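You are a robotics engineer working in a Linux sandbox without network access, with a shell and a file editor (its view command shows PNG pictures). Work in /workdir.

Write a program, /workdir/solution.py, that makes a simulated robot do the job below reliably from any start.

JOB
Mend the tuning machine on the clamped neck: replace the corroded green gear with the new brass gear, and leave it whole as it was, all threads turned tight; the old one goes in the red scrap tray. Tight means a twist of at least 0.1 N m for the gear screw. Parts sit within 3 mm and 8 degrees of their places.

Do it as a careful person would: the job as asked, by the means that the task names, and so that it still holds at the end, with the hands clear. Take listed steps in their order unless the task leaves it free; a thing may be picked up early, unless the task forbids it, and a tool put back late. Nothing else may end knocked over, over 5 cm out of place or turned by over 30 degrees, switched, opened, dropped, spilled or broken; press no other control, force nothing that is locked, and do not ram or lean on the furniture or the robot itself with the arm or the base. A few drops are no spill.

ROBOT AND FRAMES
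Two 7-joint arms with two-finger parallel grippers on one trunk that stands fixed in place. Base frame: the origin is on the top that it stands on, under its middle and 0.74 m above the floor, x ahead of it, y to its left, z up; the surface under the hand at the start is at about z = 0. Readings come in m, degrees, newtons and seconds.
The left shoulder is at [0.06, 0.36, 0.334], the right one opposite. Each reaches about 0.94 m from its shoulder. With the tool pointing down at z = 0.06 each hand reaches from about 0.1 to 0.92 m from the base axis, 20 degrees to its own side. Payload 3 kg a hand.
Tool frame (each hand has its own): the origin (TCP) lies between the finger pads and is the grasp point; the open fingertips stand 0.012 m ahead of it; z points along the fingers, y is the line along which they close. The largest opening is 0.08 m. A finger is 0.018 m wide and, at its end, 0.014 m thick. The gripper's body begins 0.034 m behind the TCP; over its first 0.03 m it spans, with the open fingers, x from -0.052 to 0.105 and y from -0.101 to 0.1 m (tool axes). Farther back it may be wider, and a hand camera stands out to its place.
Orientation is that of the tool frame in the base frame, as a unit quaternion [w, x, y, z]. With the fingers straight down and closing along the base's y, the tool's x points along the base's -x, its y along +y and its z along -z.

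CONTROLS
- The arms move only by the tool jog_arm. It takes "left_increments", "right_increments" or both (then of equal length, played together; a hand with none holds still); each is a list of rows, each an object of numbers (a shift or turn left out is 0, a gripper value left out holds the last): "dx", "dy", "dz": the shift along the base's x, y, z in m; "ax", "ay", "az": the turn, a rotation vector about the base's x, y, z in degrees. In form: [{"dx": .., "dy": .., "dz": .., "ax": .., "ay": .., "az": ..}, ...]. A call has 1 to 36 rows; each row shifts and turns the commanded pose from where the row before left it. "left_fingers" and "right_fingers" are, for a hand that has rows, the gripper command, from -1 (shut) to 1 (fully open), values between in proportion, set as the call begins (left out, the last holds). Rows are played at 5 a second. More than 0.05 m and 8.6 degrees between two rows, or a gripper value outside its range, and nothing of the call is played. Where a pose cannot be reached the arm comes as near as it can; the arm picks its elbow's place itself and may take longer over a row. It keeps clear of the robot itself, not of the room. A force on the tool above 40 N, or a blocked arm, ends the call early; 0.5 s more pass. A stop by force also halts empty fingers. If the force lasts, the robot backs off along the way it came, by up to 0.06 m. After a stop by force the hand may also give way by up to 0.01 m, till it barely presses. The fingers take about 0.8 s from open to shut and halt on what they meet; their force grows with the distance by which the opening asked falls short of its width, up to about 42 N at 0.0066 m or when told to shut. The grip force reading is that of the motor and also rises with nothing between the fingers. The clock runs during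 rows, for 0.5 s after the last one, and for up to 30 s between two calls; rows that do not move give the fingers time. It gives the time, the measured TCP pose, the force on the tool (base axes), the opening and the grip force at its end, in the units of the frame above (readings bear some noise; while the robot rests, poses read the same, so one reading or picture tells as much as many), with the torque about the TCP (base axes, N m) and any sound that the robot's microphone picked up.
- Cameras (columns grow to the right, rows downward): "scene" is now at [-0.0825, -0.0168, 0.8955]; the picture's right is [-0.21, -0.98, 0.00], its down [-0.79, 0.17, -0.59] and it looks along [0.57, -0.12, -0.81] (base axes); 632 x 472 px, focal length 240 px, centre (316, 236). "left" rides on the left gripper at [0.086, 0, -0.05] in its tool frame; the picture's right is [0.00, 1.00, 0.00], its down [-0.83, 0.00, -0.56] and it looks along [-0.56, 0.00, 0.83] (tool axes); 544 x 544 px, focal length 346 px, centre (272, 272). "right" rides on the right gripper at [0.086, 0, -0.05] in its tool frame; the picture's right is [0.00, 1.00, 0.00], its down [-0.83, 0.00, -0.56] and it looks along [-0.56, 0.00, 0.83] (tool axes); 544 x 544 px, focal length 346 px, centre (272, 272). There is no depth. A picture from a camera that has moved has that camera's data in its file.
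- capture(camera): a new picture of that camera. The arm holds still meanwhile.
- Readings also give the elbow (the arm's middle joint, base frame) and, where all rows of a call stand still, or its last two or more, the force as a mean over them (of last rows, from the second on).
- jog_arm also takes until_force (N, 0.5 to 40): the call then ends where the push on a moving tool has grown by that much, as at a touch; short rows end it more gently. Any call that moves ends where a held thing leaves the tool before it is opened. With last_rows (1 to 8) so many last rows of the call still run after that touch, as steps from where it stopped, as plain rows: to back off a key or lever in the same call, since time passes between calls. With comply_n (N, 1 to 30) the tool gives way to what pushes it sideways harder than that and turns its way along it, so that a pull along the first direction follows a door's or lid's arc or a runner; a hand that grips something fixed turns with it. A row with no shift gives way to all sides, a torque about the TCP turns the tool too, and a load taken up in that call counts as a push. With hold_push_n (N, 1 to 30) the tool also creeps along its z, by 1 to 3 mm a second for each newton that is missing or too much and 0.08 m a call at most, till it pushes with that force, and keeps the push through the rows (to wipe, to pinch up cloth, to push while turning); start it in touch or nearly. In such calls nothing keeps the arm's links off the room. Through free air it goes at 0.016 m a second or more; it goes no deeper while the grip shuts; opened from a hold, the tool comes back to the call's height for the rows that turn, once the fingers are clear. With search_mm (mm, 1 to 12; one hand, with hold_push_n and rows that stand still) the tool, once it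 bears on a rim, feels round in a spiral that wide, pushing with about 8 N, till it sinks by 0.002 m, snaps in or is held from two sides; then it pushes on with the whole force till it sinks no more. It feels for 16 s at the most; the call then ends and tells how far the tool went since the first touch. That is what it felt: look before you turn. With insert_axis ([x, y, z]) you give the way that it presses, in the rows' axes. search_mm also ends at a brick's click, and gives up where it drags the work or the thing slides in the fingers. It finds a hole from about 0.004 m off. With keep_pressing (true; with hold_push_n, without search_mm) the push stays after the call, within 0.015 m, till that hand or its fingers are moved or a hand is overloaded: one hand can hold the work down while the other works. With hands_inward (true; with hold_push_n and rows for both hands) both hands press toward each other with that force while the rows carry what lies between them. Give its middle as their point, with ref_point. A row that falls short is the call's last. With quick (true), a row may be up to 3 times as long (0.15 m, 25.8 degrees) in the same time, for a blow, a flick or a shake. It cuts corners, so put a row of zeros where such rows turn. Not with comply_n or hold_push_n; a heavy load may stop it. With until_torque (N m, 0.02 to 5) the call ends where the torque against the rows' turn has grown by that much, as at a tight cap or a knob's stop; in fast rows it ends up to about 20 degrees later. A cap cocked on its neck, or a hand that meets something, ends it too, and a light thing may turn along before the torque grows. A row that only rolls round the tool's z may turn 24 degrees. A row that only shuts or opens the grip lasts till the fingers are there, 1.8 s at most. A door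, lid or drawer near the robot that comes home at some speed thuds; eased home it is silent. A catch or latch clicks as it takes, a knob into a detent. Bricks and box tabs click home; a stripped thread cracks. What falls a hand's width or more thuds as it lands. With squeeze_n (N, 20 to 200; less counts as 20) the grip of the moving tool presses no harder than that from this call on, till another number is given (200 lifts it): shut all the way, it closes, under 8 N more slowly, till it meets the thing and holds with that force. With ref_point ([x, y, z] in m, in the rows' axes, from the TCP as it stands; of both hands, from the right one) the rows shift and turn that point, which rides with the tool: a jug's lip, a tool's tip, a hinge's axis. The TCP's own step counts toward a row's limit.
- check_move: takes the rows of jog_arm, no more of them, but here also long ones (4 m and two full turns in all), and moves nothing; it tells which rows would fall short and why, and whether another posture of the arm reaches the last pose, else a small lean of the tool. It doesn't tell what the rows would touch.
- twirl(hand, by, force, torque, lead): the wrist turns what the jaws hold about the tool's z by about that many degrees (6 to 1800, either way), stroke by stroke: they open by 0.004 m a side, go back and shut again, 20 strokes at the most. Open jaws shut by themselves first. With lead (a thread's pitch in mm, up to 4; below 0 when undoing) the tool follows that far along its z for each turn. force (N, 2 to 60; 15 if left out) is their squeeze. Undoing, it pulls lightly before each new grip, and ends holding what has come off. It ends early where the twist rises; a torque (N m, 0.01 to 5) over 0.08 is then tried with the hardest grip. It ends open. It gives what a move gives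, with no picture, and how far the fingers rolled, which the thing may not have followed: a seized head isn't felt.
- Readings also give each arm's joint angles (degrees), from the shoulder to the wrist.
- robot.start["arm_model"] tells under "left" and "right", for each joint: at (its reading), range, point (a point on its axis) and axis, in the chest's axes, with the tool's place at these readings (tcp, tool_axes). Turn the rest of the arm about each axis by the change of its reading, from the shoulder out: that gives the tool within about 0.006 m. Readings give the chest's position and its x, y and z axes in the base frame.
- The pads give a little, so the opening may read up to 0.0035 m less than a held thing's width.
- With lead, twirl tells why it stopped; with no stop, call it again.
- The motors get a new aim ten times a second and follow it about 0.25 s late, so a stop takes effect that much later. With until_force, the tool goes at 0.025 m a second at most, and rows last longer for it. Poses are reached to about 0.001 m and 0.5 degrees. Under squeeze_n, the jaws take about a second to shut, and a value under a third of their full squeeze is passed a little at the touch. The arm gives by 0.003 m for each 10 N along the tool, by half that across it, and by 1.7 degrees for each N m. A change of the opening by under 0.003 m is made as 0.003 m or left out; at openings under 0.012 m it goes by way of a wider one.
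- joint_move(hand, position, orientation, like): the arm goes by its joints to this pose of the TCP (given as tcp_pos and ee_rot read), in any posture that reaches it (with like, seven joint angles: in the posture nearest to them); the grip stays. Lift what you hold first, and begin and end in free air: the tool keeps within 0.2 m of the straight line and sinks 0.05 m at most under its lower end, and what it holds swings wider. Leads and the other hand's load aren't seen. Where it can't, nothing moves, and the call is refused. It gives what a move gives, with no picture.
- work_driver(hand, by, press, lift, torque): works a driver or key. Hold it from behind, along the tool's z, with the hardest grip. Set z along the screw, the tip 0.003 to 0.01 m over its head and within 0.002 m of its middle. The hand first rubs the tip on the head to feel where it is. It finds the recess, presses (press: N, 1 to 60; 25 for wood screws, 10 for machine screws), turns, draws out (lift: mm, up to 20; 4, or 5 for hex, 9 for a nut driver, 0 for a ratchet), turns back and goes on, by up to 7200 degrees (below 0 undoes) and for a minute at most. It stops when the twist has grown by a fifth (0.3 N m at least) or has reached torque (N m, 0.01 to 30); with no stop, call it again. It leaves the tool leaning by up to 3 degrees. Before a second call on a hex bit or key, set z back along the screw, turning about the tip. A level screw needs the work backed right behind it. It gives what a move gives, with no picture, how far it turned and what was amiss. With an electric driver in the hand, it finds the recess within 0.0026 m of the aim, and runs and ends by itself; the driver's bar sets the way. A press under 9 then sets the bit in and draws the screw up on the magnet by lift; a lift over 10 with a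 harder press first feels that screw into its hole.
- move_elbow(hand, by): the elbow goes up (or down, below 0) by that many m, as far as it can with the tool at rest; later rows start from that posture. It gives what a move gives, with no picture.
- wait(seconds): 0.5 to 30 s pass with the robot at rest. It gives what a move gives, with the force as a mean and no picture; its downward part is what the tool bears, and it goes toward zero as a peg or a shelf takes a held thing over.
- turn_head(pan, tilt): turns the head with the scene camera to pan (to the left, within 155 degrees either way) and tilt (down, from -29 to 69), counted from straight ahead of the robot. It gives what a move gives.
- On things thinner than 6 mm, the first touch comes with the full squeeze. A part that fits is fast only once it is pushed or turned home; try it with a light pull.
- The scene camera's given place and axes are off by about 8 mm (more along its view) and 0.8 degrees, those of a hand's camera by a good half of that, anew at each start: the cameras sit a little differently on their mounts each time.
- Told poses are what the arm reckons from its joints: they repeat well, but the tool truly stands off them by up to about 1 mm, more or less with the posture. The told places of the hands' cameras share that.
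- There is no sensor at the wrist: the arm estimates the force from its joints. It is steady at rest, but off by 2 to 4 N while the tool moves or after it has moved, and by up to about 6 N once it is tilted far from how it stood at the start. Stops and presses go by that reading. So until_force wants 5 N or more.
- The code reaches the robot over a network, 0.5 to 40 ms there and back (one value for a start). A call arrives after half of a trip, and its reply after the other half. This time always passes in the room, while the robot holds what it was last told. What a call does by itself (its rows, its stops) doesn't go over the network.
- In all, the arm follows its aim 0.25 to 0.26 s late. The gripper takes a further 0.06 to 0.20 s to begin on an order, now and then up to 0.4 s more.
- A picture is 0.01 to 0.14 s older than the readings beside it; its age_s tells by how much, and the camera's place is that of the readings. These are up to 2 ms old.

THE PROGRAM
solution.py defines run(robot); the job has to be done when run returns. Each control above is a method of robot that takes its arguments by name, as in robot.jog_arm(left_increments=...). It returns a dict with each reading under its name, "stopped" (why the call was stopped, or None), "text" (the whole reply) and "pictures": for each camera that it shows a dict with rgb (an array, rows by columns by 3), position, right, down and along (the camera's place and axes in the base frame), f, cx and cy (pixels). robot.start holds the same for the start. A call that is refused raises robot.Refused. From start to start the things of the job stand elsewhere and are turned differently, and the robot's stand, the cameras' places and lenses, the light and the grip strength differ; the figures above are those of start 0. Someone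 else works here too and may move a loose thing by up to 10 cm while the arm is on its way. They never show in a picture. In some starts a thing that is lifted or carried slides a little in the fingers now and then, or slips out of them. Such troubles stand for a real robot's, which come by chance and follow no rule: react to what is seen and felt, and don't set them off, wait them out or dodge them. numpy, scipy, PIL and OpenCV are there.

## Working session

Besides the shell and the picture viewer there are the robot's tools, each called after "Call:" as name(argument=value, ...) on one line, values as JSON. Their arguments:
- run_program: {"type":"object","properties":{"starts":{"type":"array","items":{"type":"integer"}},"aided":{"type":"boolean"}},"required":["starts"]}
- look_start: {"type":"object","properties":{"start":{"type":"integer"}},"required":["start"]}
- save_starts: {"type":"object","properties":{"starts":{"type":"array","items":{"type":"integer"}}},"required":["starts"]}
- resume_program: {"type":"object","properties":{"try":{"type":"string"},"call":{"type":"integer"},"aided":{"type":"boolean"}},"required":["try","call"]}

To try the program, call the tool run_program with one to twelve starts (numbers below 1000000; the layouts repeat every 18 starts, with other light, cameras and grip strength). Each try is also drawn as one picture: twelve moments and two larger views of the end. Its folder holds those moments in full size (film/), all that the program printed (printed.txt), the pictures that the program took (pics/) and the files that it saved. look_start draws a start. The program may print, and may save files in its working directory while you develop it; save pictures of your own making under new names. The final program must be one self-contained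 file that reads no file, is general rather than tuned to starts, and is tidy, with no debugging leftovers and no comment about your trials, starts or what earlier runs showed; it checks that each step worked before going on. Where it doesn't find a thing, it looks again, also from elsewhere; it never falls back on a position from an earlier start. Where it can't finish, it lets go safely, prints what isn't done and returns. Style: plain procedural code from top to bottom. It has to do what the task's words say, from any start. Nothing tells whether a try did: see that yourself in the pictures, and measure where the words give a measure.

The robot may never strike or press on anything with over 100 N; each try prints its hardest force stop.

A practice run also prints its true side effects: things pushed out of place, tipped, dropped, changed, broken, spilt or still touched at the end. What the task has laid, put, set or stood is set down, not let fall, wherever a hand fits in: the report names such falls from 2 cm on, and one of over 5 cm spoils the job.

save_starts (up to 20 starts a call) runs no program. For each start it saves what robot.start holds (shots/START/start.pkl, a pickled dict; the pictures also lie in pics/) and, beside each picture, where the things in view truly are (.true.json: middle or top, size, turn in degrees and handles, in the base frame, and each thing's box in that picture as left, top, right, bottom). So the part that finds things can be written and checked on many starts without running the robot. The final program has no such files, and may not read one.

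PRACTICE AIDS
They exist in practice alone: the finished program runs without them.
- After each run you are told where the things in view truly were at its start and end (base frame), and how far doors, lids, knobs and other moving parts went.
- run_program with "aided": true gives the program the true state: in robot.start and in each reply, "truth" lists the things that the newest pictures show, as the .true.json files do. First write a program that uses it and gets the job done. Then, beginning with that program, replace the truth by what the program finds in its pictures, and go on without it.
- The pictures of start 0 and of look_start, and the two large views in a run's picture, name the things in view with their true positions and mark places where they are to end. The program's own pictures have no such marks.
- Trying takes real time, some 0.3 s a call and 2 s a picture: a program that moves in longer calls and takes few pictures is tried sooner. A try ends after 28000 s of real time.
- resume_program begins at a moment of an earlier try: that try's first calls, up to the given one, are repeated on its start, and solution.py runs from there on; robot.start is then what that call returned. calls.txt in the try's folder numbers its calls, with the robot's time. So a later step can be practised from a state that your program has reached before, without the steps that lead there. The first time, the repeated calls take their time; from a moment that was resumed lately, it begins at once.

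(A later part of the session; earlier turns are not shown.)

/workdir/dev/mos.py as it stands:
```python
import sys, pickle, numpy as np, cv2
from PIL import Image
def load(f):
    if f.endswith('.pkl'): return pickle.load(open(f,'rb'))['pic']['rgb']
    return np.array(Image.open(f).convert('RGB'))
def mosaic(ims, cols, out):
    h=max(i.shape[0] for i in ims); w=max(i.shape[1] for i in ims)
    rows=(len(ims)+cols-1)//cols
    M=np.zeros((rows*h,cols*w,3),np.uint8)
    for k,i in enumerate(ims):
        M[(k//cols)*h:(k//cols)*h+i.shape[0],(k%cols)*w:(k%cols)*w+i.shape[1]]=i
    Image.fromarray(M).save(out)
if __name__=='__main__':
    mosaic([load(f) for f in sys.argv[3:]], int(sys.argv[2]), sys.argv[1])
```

```bash
cd /workdir/runs/006_start1; cut -c1-330 printed.txt | head -40
```

```text
right at [ 0.6288 -0.1044  0.115 ] err [-0.0002  0.0006  0.    ] rot err [0. 0. 0.] F [-0.2, -0.8, 0.2] gap 0.0097 t 124.3 []
right at [ 0.6087 -0.0919  0.1157] err [ 0.0687 -0.0419  0.0007] rot err [  0.5011  -0.6264 -83.1897] F [-1.4, 0.1, -0.4] gap 0.0094 t 125.8 []
stopped stopped in row 2 (right hand): the arm was blocked (forearm on something outside); the commanded pose is now the measured one
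right at [ 0.6083 -0.0915  0.1169] err [ 0.0683 -0.0415  0.0869] rot err [  0.5011  -0.6264 -83.1897] F [-0.1, -0.1, 0.4] gap 0.0094 t 126.7 []
     new brass gear [0.37, -0.052, 0.004] 5.0 0 [0.0, 0.008]
     thick gear washer [0.629, -0.105, 0.072] -179.0 0 [0.07, 0.074]
     gear screw [0.608, -0.091, 0.101] -85.0 1 [0.094, 0.108]
     corroded green gear [0.629, -0.105, 0.066] -180.0 0 [0.062, 0.07]
stopped stopped in row 3 (right hand): the arm was blocked (forearm on something outside); the commanded pose is now the measured one
right at [ 0.6081 -0.091   0.1206] err [ 0.0681 -0.041   0.1026] rot err [  1.2517  -0.8762 -82.6154] F [0.2, -1.3, -0.5] gap 0.0094 t 128.6 []
clock: 128.6 | tcp_pos: [0.6081, -0.091, 0.1206] | ee_rot: [0.007, 0.66, 0.751, 0.01] | force: [0.2, -1.3, -0.5] | wrist_torque: [0.22, 0.12, -0.09] | finger_gap: 0.0094 | grasp_force: 32.1 | right joints allow a turn about the tool's z of: [320.0, 0.0] | the right forearm leant on something, up to 42 N | hardest press of base, 
     new brass gear [0.37, -0.052, 0.004] 5.0 0 [0.0, 0.008]
     thick gear washer [0.629, -0.105, 0.072] -179.0 0 [0.07, 0.074]
     gear screw [0.608, -0.091, 0.105] -85.0 1 [0.098, 0.111]
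     corroded green gear [0.629, -0.105, 0.066] -180.0 0 [0.062, 0.07]
clock: 130.0 | tcp_pos: [0.6081, -0.091, 0.1206] | ee_rot: [0.007, 0.66, 0.751, 0.01] | force: [0.1, -1.3, -0.5] | mean force: [0.16, -1.28, -0.48] | wrist_torque: [0.22, 0.11, -0.09] | finger_gap: 0.0245 | grasp_force: 0.0 | right joints allow a turn about the tool's z of: [320.0, 0.0] | hardest press of base, trunk or arm so f
     new brass gear [0.37, -0.052, 0.004] 5.0 0 [0.0, 0.008]
     thick gear washer [0.629, -0.105, 0.072] -179.0 0 [0.07, 0.074]
     gear screw [0.563, -0.084, 0.004] -124.0 71 [-0.004, 0.013]
     corroded green gear [0.629, -0.105, 0.066] -180.0 0 [0.062, 0.07]
right at [ 0.6081 -0.091   0.1206] err [ 0.0681 -0.041   0.0056] rot err [  1.2517  -0.8762 -82.6154] F [0.2, -1.3, -0.4] gap 0.0245 t 130.8 []
     new brass gear [0.37, -0.052, 0.004] 5.0 0 [0.0, 0.008]
     thick gear washer [0.629, -0.105, 0.072] -179.0 0 [0.07, 0.074]
     gear screw [0.563, -0.084, 0.004] -124.0 71 [-0.004, 0.013]
     corroded green gear [0.629, -0.105, 0.066] -180.0 0 [0.062, 0.07]
right at [ 0.6081 -0.091   0.1205] err [-0.0209  0.014   0.0055] rot err [   2.0796    0.367  -172.6075] F [0.2, -1.4, -0.4] gap 0.0274 t 132.0 []
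right at [ 0.6081 -0.091   0.1205] err [-0.0209  0.014   0.0375] rot err [   2.0796    0.367  -172.6075] F [0.1, -1.3, -0.4] gap 0.0274 t 132.8 []
clock: 134.4 | tcp_pos: [0.6081, -0.091, 0.1205] | ee_rot: [0.007, 0.66, 0.751, 0.01] | force: [0.0, -1.3, -0.5] | mean force: [0.15, -1.31, -0.46] | wrist_torque: [0.21, 0.11, -0.09] | finger_gap: 0.0 | grasp_force: 25.0 | right joints allow a turn about the tool's z of: [320.0, 0.0] | hardest press of base, trunk or arm so far
     new brass gear [0.37, -0.052, 0.004] 5.0 0 [0.0, 0.008]
     thick gear washer [0.629, -0.105, 0.072] -179.0 0 [0.07, 0.074]
     gear screw [0.563, -0.084, 0.004] -124.0 71 [-0.004, 0.013]
     corroded green gear [0.629, -0.105, 0.066] -180.0 0 [0.062, 0.07]
right at [ 0.6081 -0.091   0.1205] err [-0.0209  0.014   0.0055] rot err [   2.0796    0.367  -172.6075] F [0.2, -1.2, -0.5] gap 0.0 t 135.2 []
right at [ 0.6081 -0.091   0.1205] err [0.0681 0.009  0.0055] rot err [   2.0796    0.367  -172.6075] F [0.1, -1.3, -0.5] gap 0.0 t 135.9 []
right at [ 0.6081 -0.091   0.1205] err [0.0681 0.009  0.1005] rot err [   2.0796    0.367  -172.6075] F [0.1, -1.4, -0.4] gap 0.0 t 136.7 []
stopped stopped in row 18 (right hand): the arm was blocked; the commanded pose is now the measured one
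right at [ 0.5962 -0.115   0.1127] err [ 0.0562 -0.015   0.1047] rot err [  12.3515   -2.5183 -168.2438] F [-0.1, -0.3, 0.8] gap 0.0 t 156.1 []
clock: 156.1 | tcp_pos: [0.5962, -0.115, 0.1127] | ee_rot: [0.062, 0.632, 0.771, 0.041] | force: [-0.1, -0.3, 0.8] | wrist_torque: [0.13, -0.01, -0.05] | finger_gap: 0.0 | grasp_force: 24.9 | right joints allow a turn about the tool's z of: [330.0, 0.0] | the right forearm leant on something, up to 15 N | hardest press of base, 
     new brass gear [0.37, -0.052, 0.004] 5.0 0 [0.0, 0.008]
     thick gear washer [0.629, -0.105, 0.072] -179.0 0 [0.07, 0.074]
```

View /workdir/runs/006_start1/film.png

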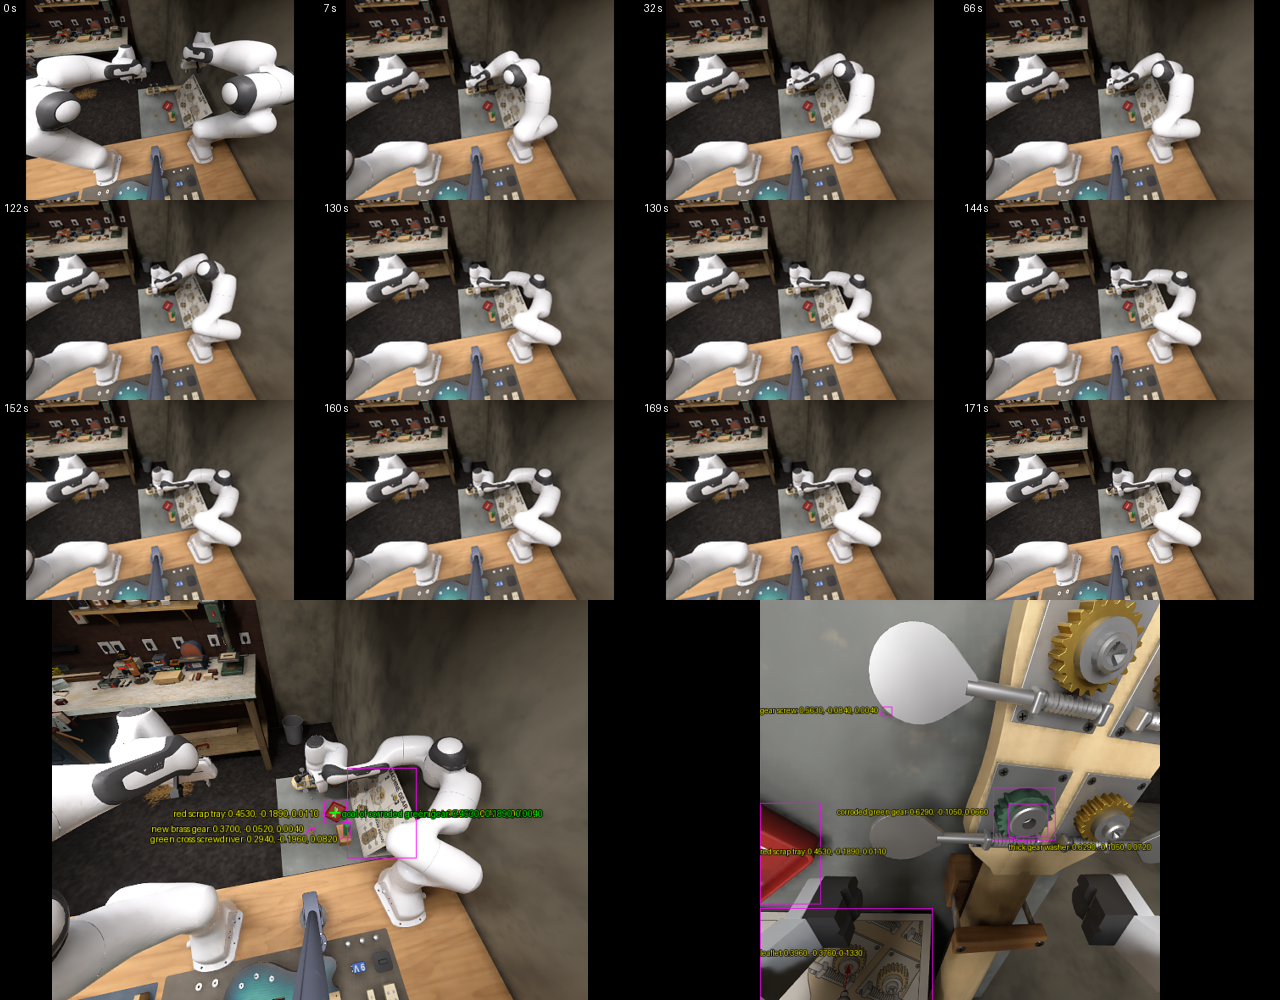

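```bash
cd /workdir; cat > dev/lib1.py <<'EOF'
import numpy as np, cv2, pickle
from scipy.spatial.transform import Rotation as Rot
np.set_printoptions(precision=4, suppress=True, linewidth=160)
S = {}
DOWN = np.diag([-1.0, 1.0, -1.0])
def Rz(d): return Rot.from_euler('z', d, degrees=True).as_matrix()
def Ry(d): return Rot.from_euler('y', d, degrees=True).as_matrix()
def Rx(d): return Rot.from_euler('x', d, degrees=True).as_matrix()
def ori(yaw, tilt=0): return Rz(yaw) @ Ry(tilt) @ DOWN
def note(r):
    S['r'] = r
    return r
def pose(h='right'):
    r = S['r']; q = r[h + '_ee_rot']
    return np.array(r[h + '_tcp_pos']), Rot.from_quat([q[1], q[2], q[3], q[0]]).as_matrix()
def angles():
    p, R = pose()
    yaw = np.degrees(np.arctan2(-R[0, 1], R[1, 1]))
    near = np.degrees(np.arctan2(p[1] + 0.36, p[0] - 0.06)) - S['r']['right_joint angles'][6]
    yaw += 360 * round((near - yaw) / 360)
    z = Rz(-yaw) @ R[:, 2]
    return yaw, np.degrees(np.arctan2(-z[0], -z[2]))
def row(d, w=(0,0,0)): return dict(zip(('dx', 'dy', 'dz', 'ax', 'ay', 'az'), map(float, np.r_[d, w])))
def move(robot, p, yaw=None, tilt=0, step=0.04, turn=8.0, gap=None, quiet=False, **kw):
    p0, R0 = pose(); y0, t0 = angles(); p = np.array(p, float)
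    if yaw is None: yaw = y0
    n = int(max(1, np.ceil(np.linalg.norm(p - p0) / step), np.ceil(np.hypot(yaw - y0, tilt - t0) / turn)))
    rows = []
    for i in range(1, n + 1):
        R = ori(y0 + (yaw - y0) * i / n, t0 + (tilt - t0) * i / n)
        rows.append(row((p - p0) / n, Rot.from_matrix(R @ R0.T).as_rotvec(degrees=True))); R0 = R
    if gap is not None: kw['right_fingers'] = float(np.clip(gap / 0.04 - 1, -1, 1))
    for i in range(0, len(rows), 36):
        r = note(robot.jog_arm(right_increments=rows[i:i + 36], **kw))
        if r['stopped']:
            print('stopped', r['stopped'])
            if 'until_force' not in kw: raise RuntimeError(r['text'])
            break
    p1, R1 = pose()
    if not quiet: print('at', p1, 'err', np.round((p1 - p)*1e3,1), 'rot', np.round(Rot.from_matrix(R1 @ R0.T).as_rotvec(degrees=True),1), 'F', r['right_force'], 'gap', r['right_finger_gap'], 't', r['clock'], 'j', np.round(r['right_joint angles']).astype(int), 'el', r['right_elbow'][2])
    return r
def park_left(robot):
    p = np.array(S['r']['left_tcp_pos']); d = np.array([0.45, 0.38, 0.35]) - p
    n = int(np.ceil(np.linalg.norm(d) / 0.04))
    note(robot.jog_arm(left_increments=[row(d / n)] * n))
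CAM = np.array([0.086, 0, -0.05]); ALONG = np.array([-0.5632, 0, 0.8263])
def view(robot, target, dist, yaw, tilt, **kw):
    return move(robot, np.array(target) - ori(yaw, tilt) @ (CAM + ALONG * dist), yaw, tilt, **kw)
def truth(name):
    for t in S['r'].get('truth', []):
        if t['name'] == name: return t
def snap(robot, tag=None, h='right'):
    r = robot.capture(camera=h)
    pic = r['pictures'][h]
    if 'truth' in r: S['r']['truth'] = r['truth']
    if tag:
        pickle.dump(dict(pic=pic, pose=pose(), truth=r.get('truth'), gap=S['r']['right_finger_gap']), open(tag + '.pkl', 'wb'))
    return pic
def short(r,*names):
    keep=[l for l in r['text'].split('\n') if not l.startswith(('left','chest','head','right_elbow',"right_joint",'right joints','right_ee'))]
    print(' | '.join(keep).replace('right_',''))
    tell(*names)
def grip(robot,gap,n=3,**kw):
    return note(robot.jog_arm(right_increments=[{}]*n, right_fingers=float(np.clip(gap/0.04-1,-1,1)),**kw))
def tell(*names):
    for t in S['r'].get('truth', []):
        if any(n in t['name'] for n in names): print('    ', t['name'], t['centre'], t['yaw'], t['tilt'], t['foot_top_z'])
EOF
cat > dev/e5.py <<'EOF'
def run(robot):
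    note(robot.start); print(angles())
    snap(robot,'s0')
    move(robot, [0.629, -0.105, 0.115], step=0.01); snap(robot,'s1')
    move(robot, [0.629, -0.105, 0.115], 90)
    move(robot, [0.52, -0.05, 0.115], 90); snap(robot,'s2')
    move(robot, [0.52, -0.05, 0.03], 90); snap(robot,'s3'); tell('gear screw')
    r=move(robot, [0.52, -0.05, 0.018], 90, step=0.001, until_force=5); short(r,'gear screw'); snap(robot,'s4')
    r=grip(robot,0.025); short(r); snap(robot,'s5'); tell('gear screw')
    move(robot, [0.52, -0.05, 0.115], 90); snap(robot,'s6'); tell('gear screw')
    move(robot, [0.629, -0.105, 0.115], 90, gap=0.028); snap(robot,'w0')
    move(robot, [0.629, -0.105, 0.083], 90, step=0.01); snap(robot,'w1')
    r=grip(robot,0); short(r,'washer'); snap(robot,'w2')
    move(robot, [0.629, -0.105, 0.115], 90, step=0.01); snap(robot,'w3')
    move(robot, [0.52, -0.09, 0.115], 90)
    move(robot, [0.52, -0.09, 0.02], 90); snap(robot,'w4')
    r=move(robot, [0.52, -0.09, 0.008], 90, step=0.001, until_force=5); short(r,'washer')
    r=grip(robot,0.03); short(r,'washer'); snap(robot,'w5')
    move(robot, [0.52, -0.09, 0.115], 90)
    move(robot, [0.629, -0.105, 0.115], 90, gap=0.036); snap(robot,'g0')
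    move(robot, [0.629, -0.105, 0.0755], 90, step=0.01); snap(robot,'g1')
    r=grip(robot,0); short(r,'corr'); snap(robot,'g2')
    move(robot, [0.629, -0.105, 0.115], 90, step=0.005); snap(robot,'g3')
    move(robot, [0.453, -0.189, 0.115], 49)
    move(robot, [0.453, -0.189, 0.03], 49);  snap(robot,'g4')
    r=move(robot, [0.453, -0.189, 0.01], 49, step=0.002, until_force=5); short(r,'corr')
    r=grip(robot,0.036); short(r,'corr'); snap(robot,'g5')
    move(robot, [0.453, -0.189, 0.13], 49); snap(robot,'g6')
    view(robot,[0.629,-0.105,0.07], 0.12, 0, 34.3, gap=0.08); snap(robot,'p0')
    view(robot,[0.52,-0.07,0.0], 0.19, 0, 34.3); snap(robot,'p1')
    view(robot,[0.52,-0.07,0.0], 0.19, 90, 34.3); snap(robot,'p1b')
    view(robot,[0.52,-0.07,0.0], 0.12, 90, 34.3); snap(robot,'p2')
    view(robot,[0.52,-0.07,0.0], 0.22, 90, 34.3)
EOF
cat dev/lib1.py dev/e5.py > solution.py
```

```text
(no output)
```

Call:
resume_program(try="005_start1", call=14, aided=true)

```text
start 1: the program crashed; ended at 132 s after 7 calls; force stops 1, the hardest at 40 N; side effects: tm screw is still touched; picture: runs/007_start1/film.png
truly, at the start (base frame, m): new brass gear middle [0.37, -0.052, 0.004], turned 5.0 degrees; thick gear washer middle [0.629, -0.105, 0.072], turned 180.0 degrees; gear screw middle [0.629, -0.105, 0.071], turned 180.0 degrees; corroded green gear middle [0.629, -0.105, 0.066], turned 180.0 degrees; tray top [0.453, -0.189, 0.004], turned -41.0 degrees; leaflet middle [0.396, -0.396, 0.133], turned 177.0 degrees; green cross screwdriver middle [0.294, -0.196, 0.082], turned 180.0 degrees; red scrap tray middle [0.453, -0.189, 0.011], turned -41.0 degrees
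truly, at the end (base frame, m): new brass gear middle [0.37, -0.052, 0.004], turned 5.0 degrees; gear screw middle [0.519, -0.05, 0.021], turned 88.0 degrees; tray top [0.453, -0.189, 0.004], turned -41.0 degrees; red scrap tray middle [0.453, -0.189, 0.011], turned -41.0 degrees; green cross screwdriver middle [0.294, -0.196, 0.082], turned 180.0 degrees; leaflet middle [0.396, -0.396, 0.133], turned 177.0 degrees
(np.float64(251.60598621447764), np.float64(0.2483927661382611))
at [ 0.6291 -0.1043  0.1151] err [0.1 0.7 0.1] rot [0.1 0.1 0. ] F [0.1, -0.5, 0.1] gap 0.0097 t 124.3 j [ -21   44   50  108  -44   50 -201] el 0.526
at [ 0.6292 -0.1047  0.1151] err [0.2 0.3 0.1] rot [0.1 0.1 0.3] F [-0.4, -0.7, 0.8] gap 0.0094 t 129.1 j [  3  32  22 110 -18  41 -55] el 0.5611
at [ 0.5199 -0.0501  0.1156] err [-0.1 -0.1  0.6] rot [ 0.2 -0.  -0.2] F [0.2, -0.7, 0.7] gap 0.0094 t 130.4 j [  8  23  25 126 -17  34 -44] el 0.596
stopped stopped in row 3 (right hand): the force on the tool passed its limit at 40 N (the readings are from after the stop); the commanded pose is now the measured one
Traceback (most recent call last):
  File "solution.py", line 74, in run
    move(robot, [0.52, -0.05, 0.03], 90); snap(robot,'s3'); tell('gear screw')
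    ~~~~^^^^^^^^^^^^^^^^^^^^^^^^^^^^^^^^
  File "solution.py", line 37, in move
    if 'until_force' not in kw: raise RuntimeError(r['text'])
                                ^^^^^^^^^^^^^^^^^^^^^^^^^^^^^
RuntimeError: clock: 131.8
left_tcp_pos: [0.4499, 0.3503, 0.3496]
left_ee_rot: [0.0, 0.0, 1.0, 0.0]
left_force: [0.5, -0.8, 1.2]
left_wrist_torque: [0.27, -0.02, 0.0]
left_finger_gap: 0.0799
left_grasp_force: 0.1
left_joint angles: [10.0, -28.9, -7.8, 144.7, -4.2, 64.1, 5.0]
left_elbow: [-0.0181, 0.385, 0.65]
right_tcp_pos: [0.5196, -0.0505, 0.0369]
right_ee_rot: [0.0, -0.705, 0.709, 0.0]
right_force: [-1.4, -1.5, 0.9]
right_wrist_torque: [0.23, -0.06, 0.05]
right_finger_gap: 0.0094
right_grasp_force: 32.4
right_joint angles: [12.8, 33.4, 19.1, 123.8, -24.0, 26.3, -39.1]
right_elbow: [0.287, -0.281, 0.5549]
right joints allow a turn about the tool's z of: [210.0, -190.0]
chest position: [-0.0, -0.0001, 0.3341]
chest axes: [[1.0, 0.0, 0.0001], [0.0, 1.0, 0.0], [-0.0001, 0.0, 1.0]]
head pan, tilt: [-10.2, 54.5]
stops so far: 1, the hardest at 40 N
stopped in row 3 (right hand): the force on the tool passed its limit at 40 N (the readings are from after the stop); the commanded pose is now the measured one
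```

```bash
cd /workdir/runs/007_start1; cut -c1-300 printed.txt | head -60
```

```text
(np.float64(251.60598621447764), np.float64(0.2483927661382611))
at [ 0.6291 -0.1043  0.1151] err [0.1 0.7 0.1] rot [0.1 0.1 0. ] F [0.1, -0.5, 0.1] gap 0.0097 t 124.3 j [ -21   44   50  108  -44   50 -201] el 0.526
at [ 0.6292 -0.1047  0.1151] err [0.2 0.3 0.1] rot [0.1 0.1 0.3] F [-0.4, -0.7, 0.8] gap 0.0094 t 129.1 j [  3  32  22 110 -18  41 -55] el 0.5611
at [ 0.5199 -0.0501  0.1156] err [-0.1 -0.1  0.6] rot [ 0.2 -0.  -0.2] F [0.2, -0.7, 0.7] gap 0.0094 t 130.4 j [  8  23  25 126 -17  34 -44] el 0.596
stopped stopped in row 3 (right hand): the force on the tool passed its limit at 40 N (the readings are from after the stop); the commanded pose is now the measured one
Traceback (most recent call last):
  File "solution.py", line 74, in run
    move(robot, [0.52, -0.05, 0.03], 90); snap(robot,'s3'); tell('gear screw')
    ~~~~^^^^^^^^^^^^^^^^^^^^^^^^^^^^^^^^
  File "solution.py", line 37, in move
    if 'until_force' not in kw: raise RuntimeError(r['text'])
                                ^^^^^^^^^^^^^^^^^^^^^^^^^^^^^
RuntimeError: clock: 131.8
left_tcp_pos: [0.4499, 0.3503, 0.3496]
left_ee_rot: [0.0, 0.0, 1.0, 0.0]
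left_force: [0.5, -0.8, 1.2]
left_wrist_torque: [0.27, -0.02, 0.0]
left_finger_gap: 0.0799
left_grasp_force: 0.1
left_joint angles: [10.0, -28.9, -7.8, 144.7, -4.2, 64.1, 5.0]
left_elbow: [-0.0181, 0.385, 0.65]
right_tcp_pos: [0.5196, -0.0505, 0.0369]
right_ee_rot: [0.0, -0.705, 0.709, 0.0]
right_force: [-1.4, -1.5, 0.9]
right_wrist_torque: [0.23, -0.06, 0.05]
right_finger_gap: 0.0094
right_grasp_force: 32.4
right_joint angles: [12.8, 33.4, 19.1, 123.8, -24.0, 26.3, -39.1]
right_elbow: [0.287, -0.281, 0.5549]
right joints allow a turn about the tool's z of: [210.0, -190.0]
chest position: [-0.0, -0.0001, 0.3341]
chest axes: [[1.0, 0.0, 0.0001], [0.0, 1.0, 0.0], [-0.0001, 0.0, 1.0]]
head pan, tilt: [-10.2, 54.5]
stops so far: 1, the hardest at 40 N
stopped in row 3 (right hand): the force on the tool passed its limit at 40 N (the readings are from after the stop); the commanded pose is now the measured one
```

```bash
cd /workdir; sed -i 's/0\.52, -0\.05/0.44, -0.02/g; s/0\.52, -0\.09/0.44, -0.06/g; s/0\.52,-0\.07/0.44,-0.04/g; s/-0.189, 0.115\], 49/-0.189, 0.115], 0/; s/\], 49/], 0/g' dev/e5.py
cat >> dev/e5.py <<'EOF'
    move(robot,[0.5,-0.1,0.25],0,0); 
    RL=Rz(-90)@Ry(-55.7)@DOWN
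    def lmove(p,R):
        p0,R0=pose('left'); d=np.array(p)-p0; w=Rot.from_matrix(R@R0.T).as_rotvec(degrees=True)
        n=int(max(np.ceil(np.linalg.norm(d)/0.04),np.ceil(np.linalg.norm(w)/8)))
        note(robot.jog_arm(left_increments=[row(d/n,w/n)]*n)); print(pose('left'))
    lmove(np.array([0.5,-0.1,0.32])-RL@(CAM+ALONG*0.38),RL)
    snap(robot,'h0','left')
    move(robot,[0.5,-0.1,0.25],90,0); snap(robot,'h1','left')
    move(robot,[0.5,-0.1,0.25],90,0,gap=0.028); grip(robot,0.028); snap(robot,'h2','left')
EOF
cat dev/lib1.py dev/e5.py > solution.py
```

```text
(no output)
```

Call:
resume_program(try="005_start1", call=14, aided=true)

```text
start 1: the program ran to its end; ended at 187 s after 62 calls; force stops 0; side effects: none; picture: runs/008_start1/film.png
truly, at the start (base frame, m): new brass gear middle [0.37, -0.052, 0.004], turned 5.0 degrees; thick gear washer middle [0.629, -0.105, 0.072], turned 180.0 degrees; gear screw middle [0.629, -0.105, 0.071], turned 180.0 degrees; corroded green gear middle [0.629, -0.105, 0.066], turned 180.0 degrees; tray top [0.453, -0.189, 0.004], turned -41.0 degrees; leaflet middle [0.396, -0.396, 0.133], turned 177.0 degrees; green cross screwdriver middle [0.294, -0.196, 0.082], turned 180.0 degrees; red scrap tray middle [0.453, -0.189, 0.011], turned -41.0 degrees
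truly, at the end (base frame, m): new brass gear middle [0.37, -0.052, 0.004], turned 5.0 degrees; thick gear washer middle [0.44, -0.061, 0.002], turned -179.0 degrees; gear screw middle [0.44, -0.019, 0.007], turned 88.0 degrees; corroded green gear middle [0.452, -0.188, 0.008], turned 91.0 degrees; tray top [0.453, -0.189, 0.004], turned -41.0 degrees; red scrap tray middle [0.453, -0.189, 0.011], turned -41.0 degrees; green cross screwdriver middle [0.294, -0.196, 0.082], turned 180.0 degrees; leaflet middle [0.396, -0.396, 0.133], turned 177.0 degrees
3 t 162.2 j [ 15  21   6 148 -11  11  32] el 0.5991
stopped stopped in row 6 (right hand): the force on the tool changed by as much as was asked; the commanded pose now lies on the row's line, as far along as the tool got
at [ 0.453  -0.1882  0.0217] err [ 0.   0.8 11.7] rot [-0.1  0.   0.1] F [-0.7, -0.4, 2.1] gap 0.0263 t 164.0 j [ 16  23   5 148 -12  10  32] el 0.5939
clock: 164.0 | tcp_pos: [0.453, -0.1882, 0.0217] | force: [-0.7, -0.4, 2.1] | wrist_torque: [0.14, -0.01, 0.04] | finger_gap: 0.0263 | grasp_force: 32.2 | stopped in row 6 (right hand): the force on the tool changed by as much as was asked; the commanded pose now lies on the row's line, as far along as the tool got
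     corroded green gear [0.452, -0.188, 0.008] 91.0 0 [0.004, 0.012]
clock: 165.4 | tcp_pos: [0.453, -0.1882, 0.0217] | force: [-0.6, -0.5, 2.2] | mean force: [-0.62, -0.36, 2.16] | wrist_torque: [0.14, -0.02, 0.04] | finger_gap: 0.0364 | grasp_force: 0.0
     corroded green gear [0.452, -0.188, 0.008] 91.0 0 [0.004, 0.012]
at [ 0.4518 -0.19    0.1296] err [-1.2 -1.  -0.4] rot [ 0.  -0.1  0.1] F [-0.2, -0.5, -1.0] gap 0.0364 t 166.6 j [ 10   3  13 152  -2  26  24] el 0.646
at [ 0.6729 -0.1049  0.1012] err [1.  0.1 1. ] rot [-0.4  0.1 -0. ] F [-2.2, -0.7, -0.7] gap 0.0796 t 168.5 j [13 62 11 54  2 97 21] el 0.4091
at [ 0.4827 -0.0401  0.0992] err [-0.2 -0.1 -1. ] rot [ 0.2 -0.  -0.2] F [-0.4, -0.2, -0.4] gap 0.0796 t 170.4 j [ 16  34  17 107   9  70  27] el 0.5519
at [0.4395 0.0034 0.101 ] err [-0.5  0.5  0.8] rot [-0.1 -0.1  0.1] F [1.1, -1.0, 1.0] gap 0.0796 t 173.4 j [ 29  33  23 109 -35  73 -18] el 0.5569
at [0.4397 0.003  0.0294] err [-0.3  0.1 -0.8] rot [-0.1  0.3 -0.2] F [0.7, -0.7, 1.4] gap 0.0796 t 174.5 j [ 31  42  21 107 -38  68 -15] el 0.5182
at [0.4404 0.0029 0.1305] err [ 0.4 -0.1  0.3] rot [ 0.2 -0.2  0.1] F [0.2, -0.4, 0.7] gap 0.0796 t 175.7 j [ 29  30  24 110 -33  75 -19] el 0.571
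at [ 0.5    -0.0998  0.2499] err [ 0.   0.2 -0.1] rot [0.2 0.1 0. ] F [-0.9, -0.3, 0.4] gap 0.0796 t 178.9 j [ 13   0  17 132   0  48  30] el 0.65
(array([0.4998, 0.19  , 0.3617]), array([[-0.0013,  1.    ,  0.0007],
       [ 0.5645,  0.0013, -0.8254],
       [-0.8254, -0.0007, -0.5645]]))
at [ 0.5003 -0.0999  0.2497] err [ 0.3  0.1 -0.3] rot [ 0.2 -0.2  0. ] F [-0.5, 0.1, 0.0] gap 0.0796 t 185.0 j [ 14   0  17 132   0  48 -60] el 0.65
at [ 0.4998 -0.0999  0.2503] err [-0.2  0.1  0.3] rot [-0.1 -0.1  0. ] F [-0.2, 0.2, 0.3] gap 0.0281 t 186.3 j [ 14   0  17 132   0  48 -59] el 0.6499
```

```bash
cd /workdir/runs/008_start1; cut -c1-250 printed.txt | head -42
```

```text
(np.float64(251.60598621447764), np.float64(0.2483927661382611))
at [ 0.6291 -0.1043  0.1151] err [0.1 0.7 0.1] rot [0.1 0.1 0. ] F [0.1, -0.5, 0.1] gap 0.0097 t 124.3 j [ -21   44   50  108  -44   50 -201] el 0.526
at [ 0.6292 -0.1047  0.1151] err [0.2 0.3 0.1] rot [0.1 0.1 0.3] F [-0.4, -0.7, 0.8] gap 0.0094 t 129.1 j [  3  32  22 110 -18  41 -55] el 0.5611
at [ 0.4402 -0.0202  0.1161] err [ 0.2 -0.2  1.1] rot [ 0.2 -0.  -0.1] F [-0.3, -0.4, 0.5] gap 0.0094 t 130.8 j [ 12  17  28 135 -16  30 -37] el 0.614
at [ 0.4405 -0.0204  0.029 ] err [ 0.5 -0.4 -1. ] rot [-0.1 -0.1 -0.2] F [-0.4, -1.0, 0.9] gap 0.0094 t 132.0 j [ 19  30  19 132 -27  21 -28] el 0.5681
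     gear screw [0.44, -0.02, 0.013] 88.0 1 [0.006, 0.02]
stopped stopped in row 11 (right hand): the force on the tool changed by as much as was asked; the commanded pose now lies on the row's line, as far along as the tool got
at [ 0.4399 -0.0196  0.0225] err [-0.1  0.4  4.5] rot [-0.2 -0.2 -0.2] F [-0.2, -1.2, 1.8] gap 0.0094 t 134.8 j [ 20  31  18 132 -28  20 -28] el 0.564
clock: 134.8 | tcp_pos: [0.4399, -0.0196, 0.0225] | force: [-0.2, -1.2, 1.8] | wrist_torque: [0.21, -0.03, 0.08] | finger_gap: 0.0094 | grasp_force: 31.9 | stopped in row 11 (right hand): the force on the tool changed by as much as was asked; the com
     gear screw [0.44, -0.019, 0.007] 88.0 1 [0.0, 0.013]
clock: 136.1 | tcp_pos: [0.4399, -0.0196, 0.0224] | force: [-0.3, -1.2, 1.1] | mean force: [-0.23, -1.29, 1.27] | wrist_torque: [0.2, -0.03, 0.09] | finger_gap: 0.0245 | grasp_force: 0.0
     gear screw [0.44, -0.019, 0.007] 88.0 0 [0.0, 0.013]
at [ 0.4396 -0.0203  0.1152] err [-0.4 -0.3  0.2] rot [ 0.   0.2 -0.2] F [-0.6, 0.4, -0.5] gap 0.0245 t 137.4 j [ 12  18  29 135 -16  30 -37] el 0.614
     gear screw [0.44, -0.019, 0.007] 88.0 0 [0.0, 0.013]
at [ 0.6293 -0.1056  0.1152] err [ 0.3 -0.6  0.2] rot [ 0.   0.2 -0.2] F [0.3, -0.7, -0.1] gap 0.0274 t 139.3 j [  3  32  22 110 -18  41 -54] el 0.5609
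at [ 0.6293 -0.104   0.083 ] err [0.3 1.  0. ] rot [-0.1 -0.2  0.3] F [0.0, -0.2, 0.5] gap 0.0274 t 140.7 j [  4  36  21 110 -20  38 -53] el 0.5451
clock: 142.3 | tcp_pos: [0.6293, -0.1039, 0.0829] | force: [0.1, -0.2, 0.7] | mean force: [0.0, -0.25, 0.63] | wrist_torque: [0.03, 0.04, 0.05] | finger_gap: 0.0166 | grasp_force: 31.4
     thick gear washer [0.629, -0.105, 0.072] -179.0 0 [0.07, 0.074]
at [ 0.6285 -0.1059  0.115 ] err [-0.5 -0.9  0. ] rot [-0.1 -0.1  0.3] F [0.7, -0.1, 0.2] gap 0.0166 t 143.6 j [  3  32  22 111 -18  41 -54] el 0.562
at [ 0.44   -0.059   0.1154] err [0.  1.  0.4] rot [ 0.2  0.3 -0.2] F [-0.1, -1.0, 1.4] gap 0.0166 t 145.2 j [  8  14  29 140 -14  28 -42] el 0.6229
at [ 0.4398 -0.0601  0.0198] err [-0.2 -0.1 -0.2] rot [-0.1 -0.1 -0.2] F [-0.2, -1.0, 0.9] gap 0.0166 t 146.3 j [ 17  29  17 137 -29  17 -30] el 0.5719
stopped stopped in row 10 (right hand): the force on the tool changed by as much as was asked; the commanded pose now lies on the row's line, as far along as the tool got
at [ 0.4401 -0.0599  0.0127] err [0.1 0.1 4.7] rot [-0.1 -0.1 -0.2] F [0.1, -0.8, 0.9] gap 0.0166 t 148.9 j [ 17  30  16 136 -30  17 -30] el 0.5669
clock: 148.9 | tcp_pos: [0.4401, -0.0599, 0.0127] | force: [0.1, -0.8, 0.9] | wrist_torque: [0.17, 0.07, -0.07] | finger_gap: 0.0166 | grasp_force: 32.6 | stopped in row 10 (right hand): the force on the tool changed by as much as was asked; the comm
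     thick gear washer [0.44, -0.061, 0.002] -179.0 0 [0.0, 0.004]
clock: 150.3 | tcp_pos: [0.4401, -0.06, 0.0126] | force: [0.2, -0.5, 0.4] | mean force: [0.1, -0.59, 0.53] | wrist_torque: [0.16, 0.07, -0.07] | finger_gap: 0.0295 | grasp_force: 0.2
     thick gear washer [0.44, -0.061, 0.002] -179.0 0 [0.0, 0.004]
at [ 0.4403 -0.0607  0.1148] err [ 0.3 -0.7 -0.2] rot [ 0.2 -0.   0.3] F [0.8, -0.2, -0.1] gap 0.0295 t 151.5 j [  7  14  30 140 -15  28 -42] el 0.623
at [ 0.6291 -0.1053  0.1145] err [ 0.1 -0.3 -0.5] rot [0.2 0.2 0. ] F [-1.1, -1.0, 0.3] gap 0.0356 t 153.0 j [  2  32  23 110 -18  41 -54] el 0.5609
at [ 0.6292 -0.1044  0.0815] err [0.2 0.6 6. ] rot [-0.2 -1.  -0.2] F [-5.1, -3.0, 14.5] gap 0.0349 t 154.4 j [  4  36  20 110 -21  37 -52] el 0.546
clock: 155.9 | tcp_pos: [0.6295, -0.1041, 0.0796] | force: [-2.5, -2.3, 10.3] | mean force: [-2.82, -2.25, 10.92] | wrist_torque: [0.07, -0.11, 0.07] | finger_gap: 0.0263 | grasp_force: 32.1
     corroded green gear [0.629, -0.105, 0.066] -180.0 0 [0.062, 0.07]
at [ 0.6281 -0.1053  0.1113] err [-0.9 -0.3 -3.7] rot [0.  0.2 0.2] F [-0.7, 0.1, -0.8] gap 0.0263 t 158.1 j [  3  32  22 110 -18  41 -54] el 0.5601
at [ 0.453  -0.1887  0.1142] err [ 0.   0.3 -0.8] rot [0.1 0.  0.1] F [0.6, 0.2, 0.6] gap 0.0263 t 161.1 j [ 11   6  12 151  -3  23  25] el 0.641
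at [ 0.4526 -0.1897  0.0293] err [-0.4 -0.7 -0.7] rot [ 0.   0.3 -0.3] F [-0.4, -1.1, 2.1] gap 0.0263 t 162.2 j [ 15  21   6 148 -11  11  32] el 0.5991
stopped stopped in row 6 (right hand): the force on the tool changed by as much as was asked; the commanded pose now lies on the row's line, as far along as the tool got
at [ 0.453  -0.1882  0.0217] err [ 0.   0.8 11.7] rot [-0.1  0.   0.1] F [-0.7, -0.4, 2.1] gap 0.0263 t 164.0 j [ 16  23   5 148 -12  10  32] el 0.5939
clock: 164.0 | tcp_pos: [0.453, -0.1882, 0.0217] | force: [-0.7, -0.4, 2.1] | wrist_torque: [0.14, -0.01, 0.04] | finger_gap: 0.0263 | grasp_force: 32.2 | stopped in row 6 (right hand): the force on the tool changed by as much as was asked; the comma
     corroded green gear [0.452, -0.188, 0.008] 91.0 0 [0.004, 0.012]
clock: 165.4 | tcp_pos: [0.453, -0.1882, 0.0217] | force: [-0.6, -0.5, 2.2] | mean force: [-0.62, -0.36, 2.16] | wrist_torque: [0.14, -0.02, 0.04] | finger_gap: 0.0364 | grasp_force: 0.0
     corroded green gear [0.452, -0.188, 0.008] 91.0 0 [0.004, 0.012]
at [ 0.4518 -0.19    0.1296] err [-1.2 -1.  -0.4] rot [ 0.  -0.1  0.1] F [-0.2, -0.5, -1.0] gap 0.0364 t 166.6 j [ 10   3  13 152  -2  26  24] el 0.646
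```

```bash
cd /workdir/runs/008_start1; python3 - <<'EOF'
import sys; sys.path.insert(0,'/workdir/dev')
from mos import *
def z(f,x,y,r,s=400): return cv2.resize(load(f)[y-r:y+r,x-r:x+r],(s,s),interpolation=cv2.INTER_CUBIC)
mosaic([z(f'{n}.pkl',277,375,70) for n in 's1 s2 s4 s5 w0 w1 w2 w3 g0 g1 g2 g3'.split()]+[z('g4.pkl',277,375,70),z('p0.pkl',272,257,70),z('p2.pkl',272,250,90),z('p1.pkl',272,257,70)],4,'/tmp/b.png')
mosaic([load(f'{n}.pkl') for n in 'h0 h1 h2'.split()],3,'/tmp/a.png')
EOF
```

```text
(no output)
```

View /tmp/b.png

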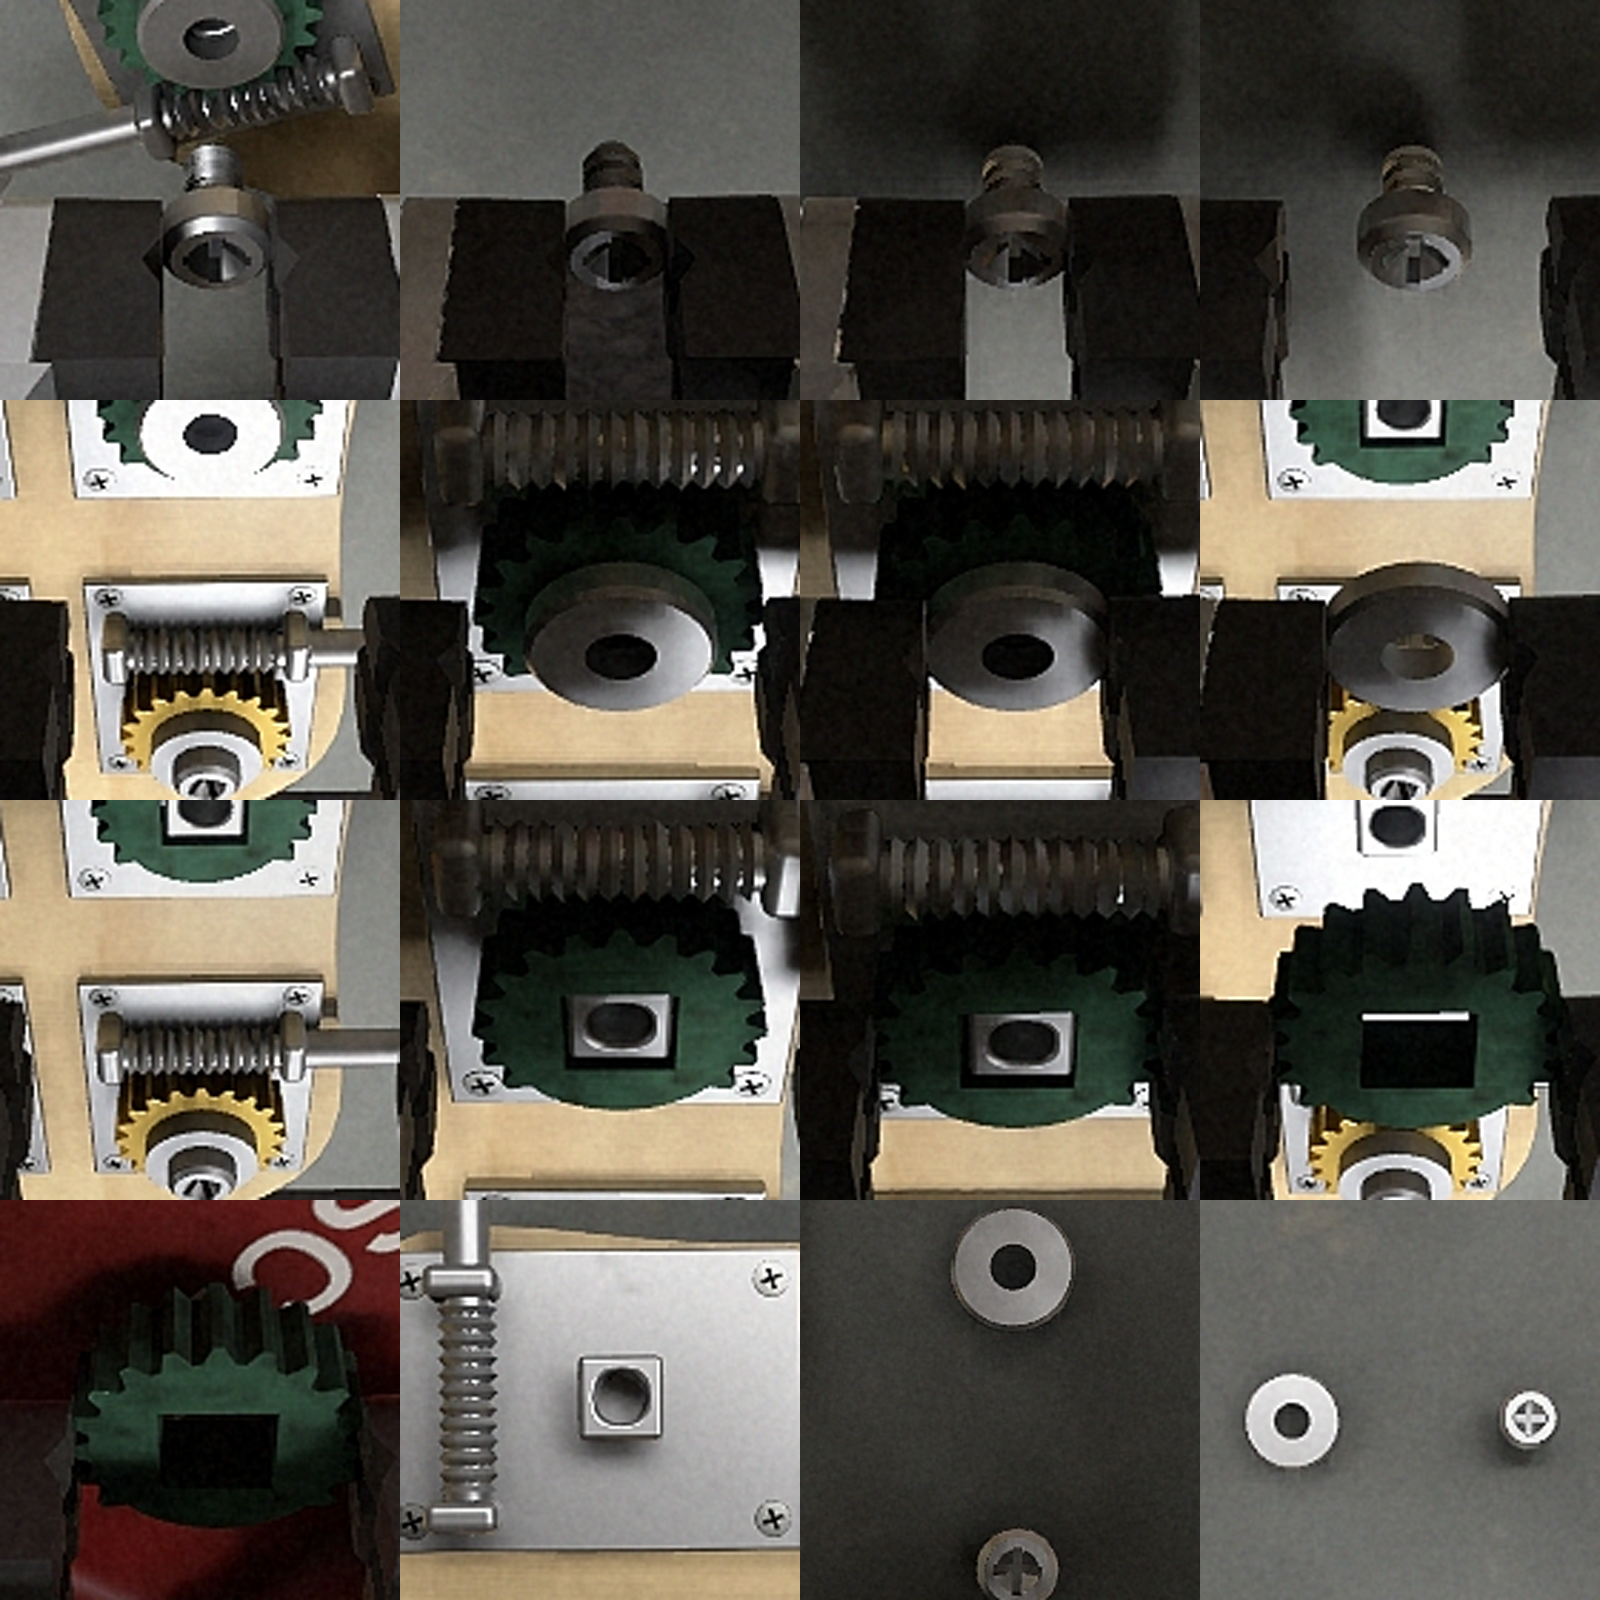

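View /tmp/a.png

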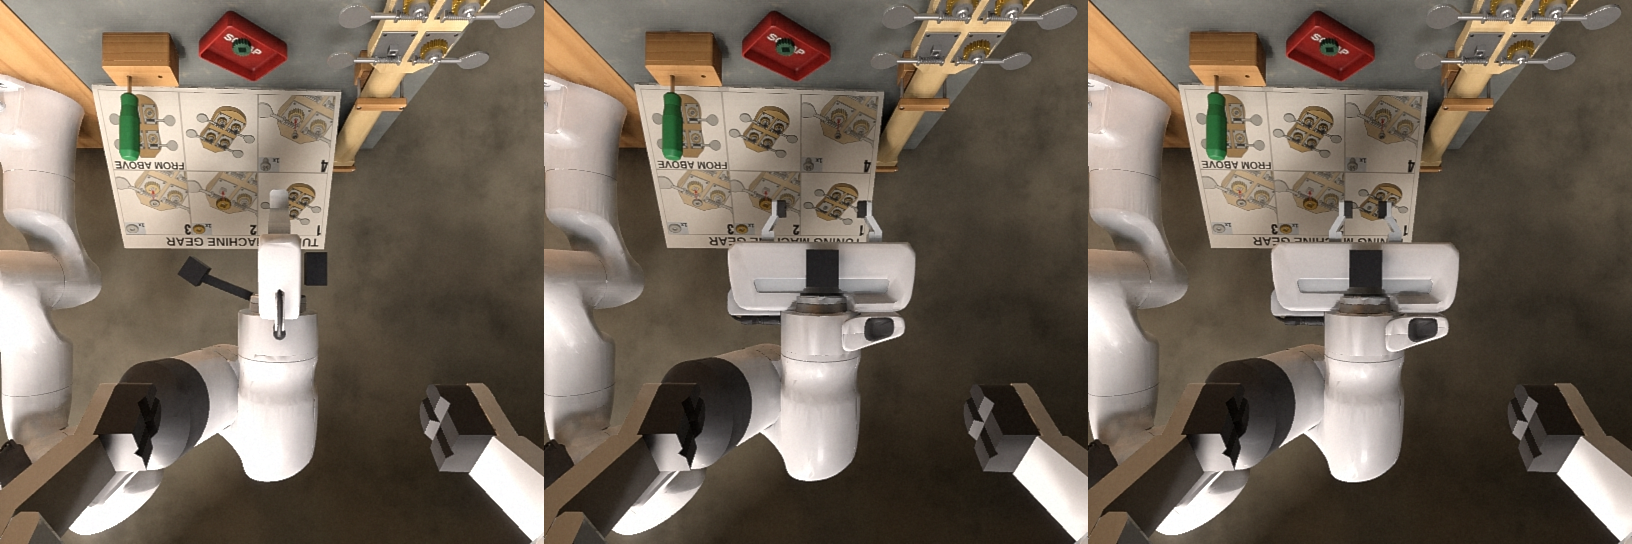

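```bash
cd /workdir; cat > dev/e6.py <<'EOF'
LAST={}
def log(tag, held=None):
    r=S['r']; p,R=pose()
    for t in r.get('truth',[]):
        n=t['name']
        if 'centre' not in t or n==held: continue
        c=np.array(t['centre'])
        if n in LAST and np.linalg.norm(c-LAST[n])>0.003: print('MOVED',tag,n,LAST[n],c,t['yaw'],t['tilt'],'t',r['clock'])
        LAST[n]=c
    if held:
        t=truth(held)
        if t:
            LAST[held]=np.array(t['centre'])
            print(tag,'t',r['clock'],'in hand',np.round(R.T@(np.array(t['centre'])-p)*1e3).astype(int),'tilt',t['tilt'],'yaw',round(t['yaw']-angles()[0])%360,'gap',r['right_finger_gap'],'f',r['right_grasp_force'])
def go(robot,tag,held,*a,**k):
    try: move(robot,*a,quiet=True,**k)
    except RuntimeError as e:
        log(tag+' STOP',held); snap(robot,'stop_'+tag); note(robot.wait(seconds=1)); snap(robot); t=truth('new brass gear'); print('  gear',t and (t['centre'],t['tilt']),'tcp',pose()[0]); return False
    log(tag,held); return True
def run(robot):
    note(robot.start); log('start'); park_left(robot); log('left')
    n='new brass gear'
    p=pose()[0]; move(robot,[p[0],p[1],0.37],0,quiet=True)
    G=np.array(truth('corroded green gear')['centre'])
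    go(robot,'over',None,[0.5,G[1],0.3],0); snap(robot); log('snap')
    go(robot,'G',None,G+[0,0,0.04],0); snap(robot); log('snap'); go(robot,'G',None,G+[0,0,0.12],0)
    for k in range(4):
        c=LAST[n]
        go(robot,'app',None,[c[0],c[1],0.17],0,gap=0.04); snap(robot); log('snap'); c=LAST[n]
        go(robot,'app2',None,[c[0],c[1],0.09],0); snap(robot); log('snap'); c=LAST[n]
        if c[0]>G[0]-0.13 or c[0]<G[0]-0.28: print('gear too near',c); break
        go(robot,'app3',None,[c[0],c[1],0.09],0)
        if not go(robot,'down',None,[c[0],c[1],0.0145],0,step=0.02): break
        grip(robot,0); log(f'{k} grip',n)
        if not go(robot,f'{k}lift',n,[c[0],c[1],0.11],0,step=0.02): continue
        if not go(robot,f'{k}carry',n,G+[0,0,0.045],0): continue
        if not go(robot,f'{k}turn',n,G+[0,0,0.045],90): continue
        note(robot.wait(seconds=3)); log('wait',n)
        if not go(robot,f'{k}back',n,[c[0],c[1],0.11],0): continue
        if not go(robot,f'{k}low',n,[c[0],c[1],0.022],0): continue
        move(robot,[c[0],c[1],0.01],0,step=0.003,until_force=5,quiet=True); grip(robot,0.04)
        go(robot,'up',None,[c[0],c[1],0.12],0)
    c=LAST['red scrap tray']
    go(robot,'tray',None,[c[0],c[1],0.19],0); snap(robot); log('snap')
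EOF
cat dev/lib1.py dev/e6.py > solution.py
```

```text
(no output)
```

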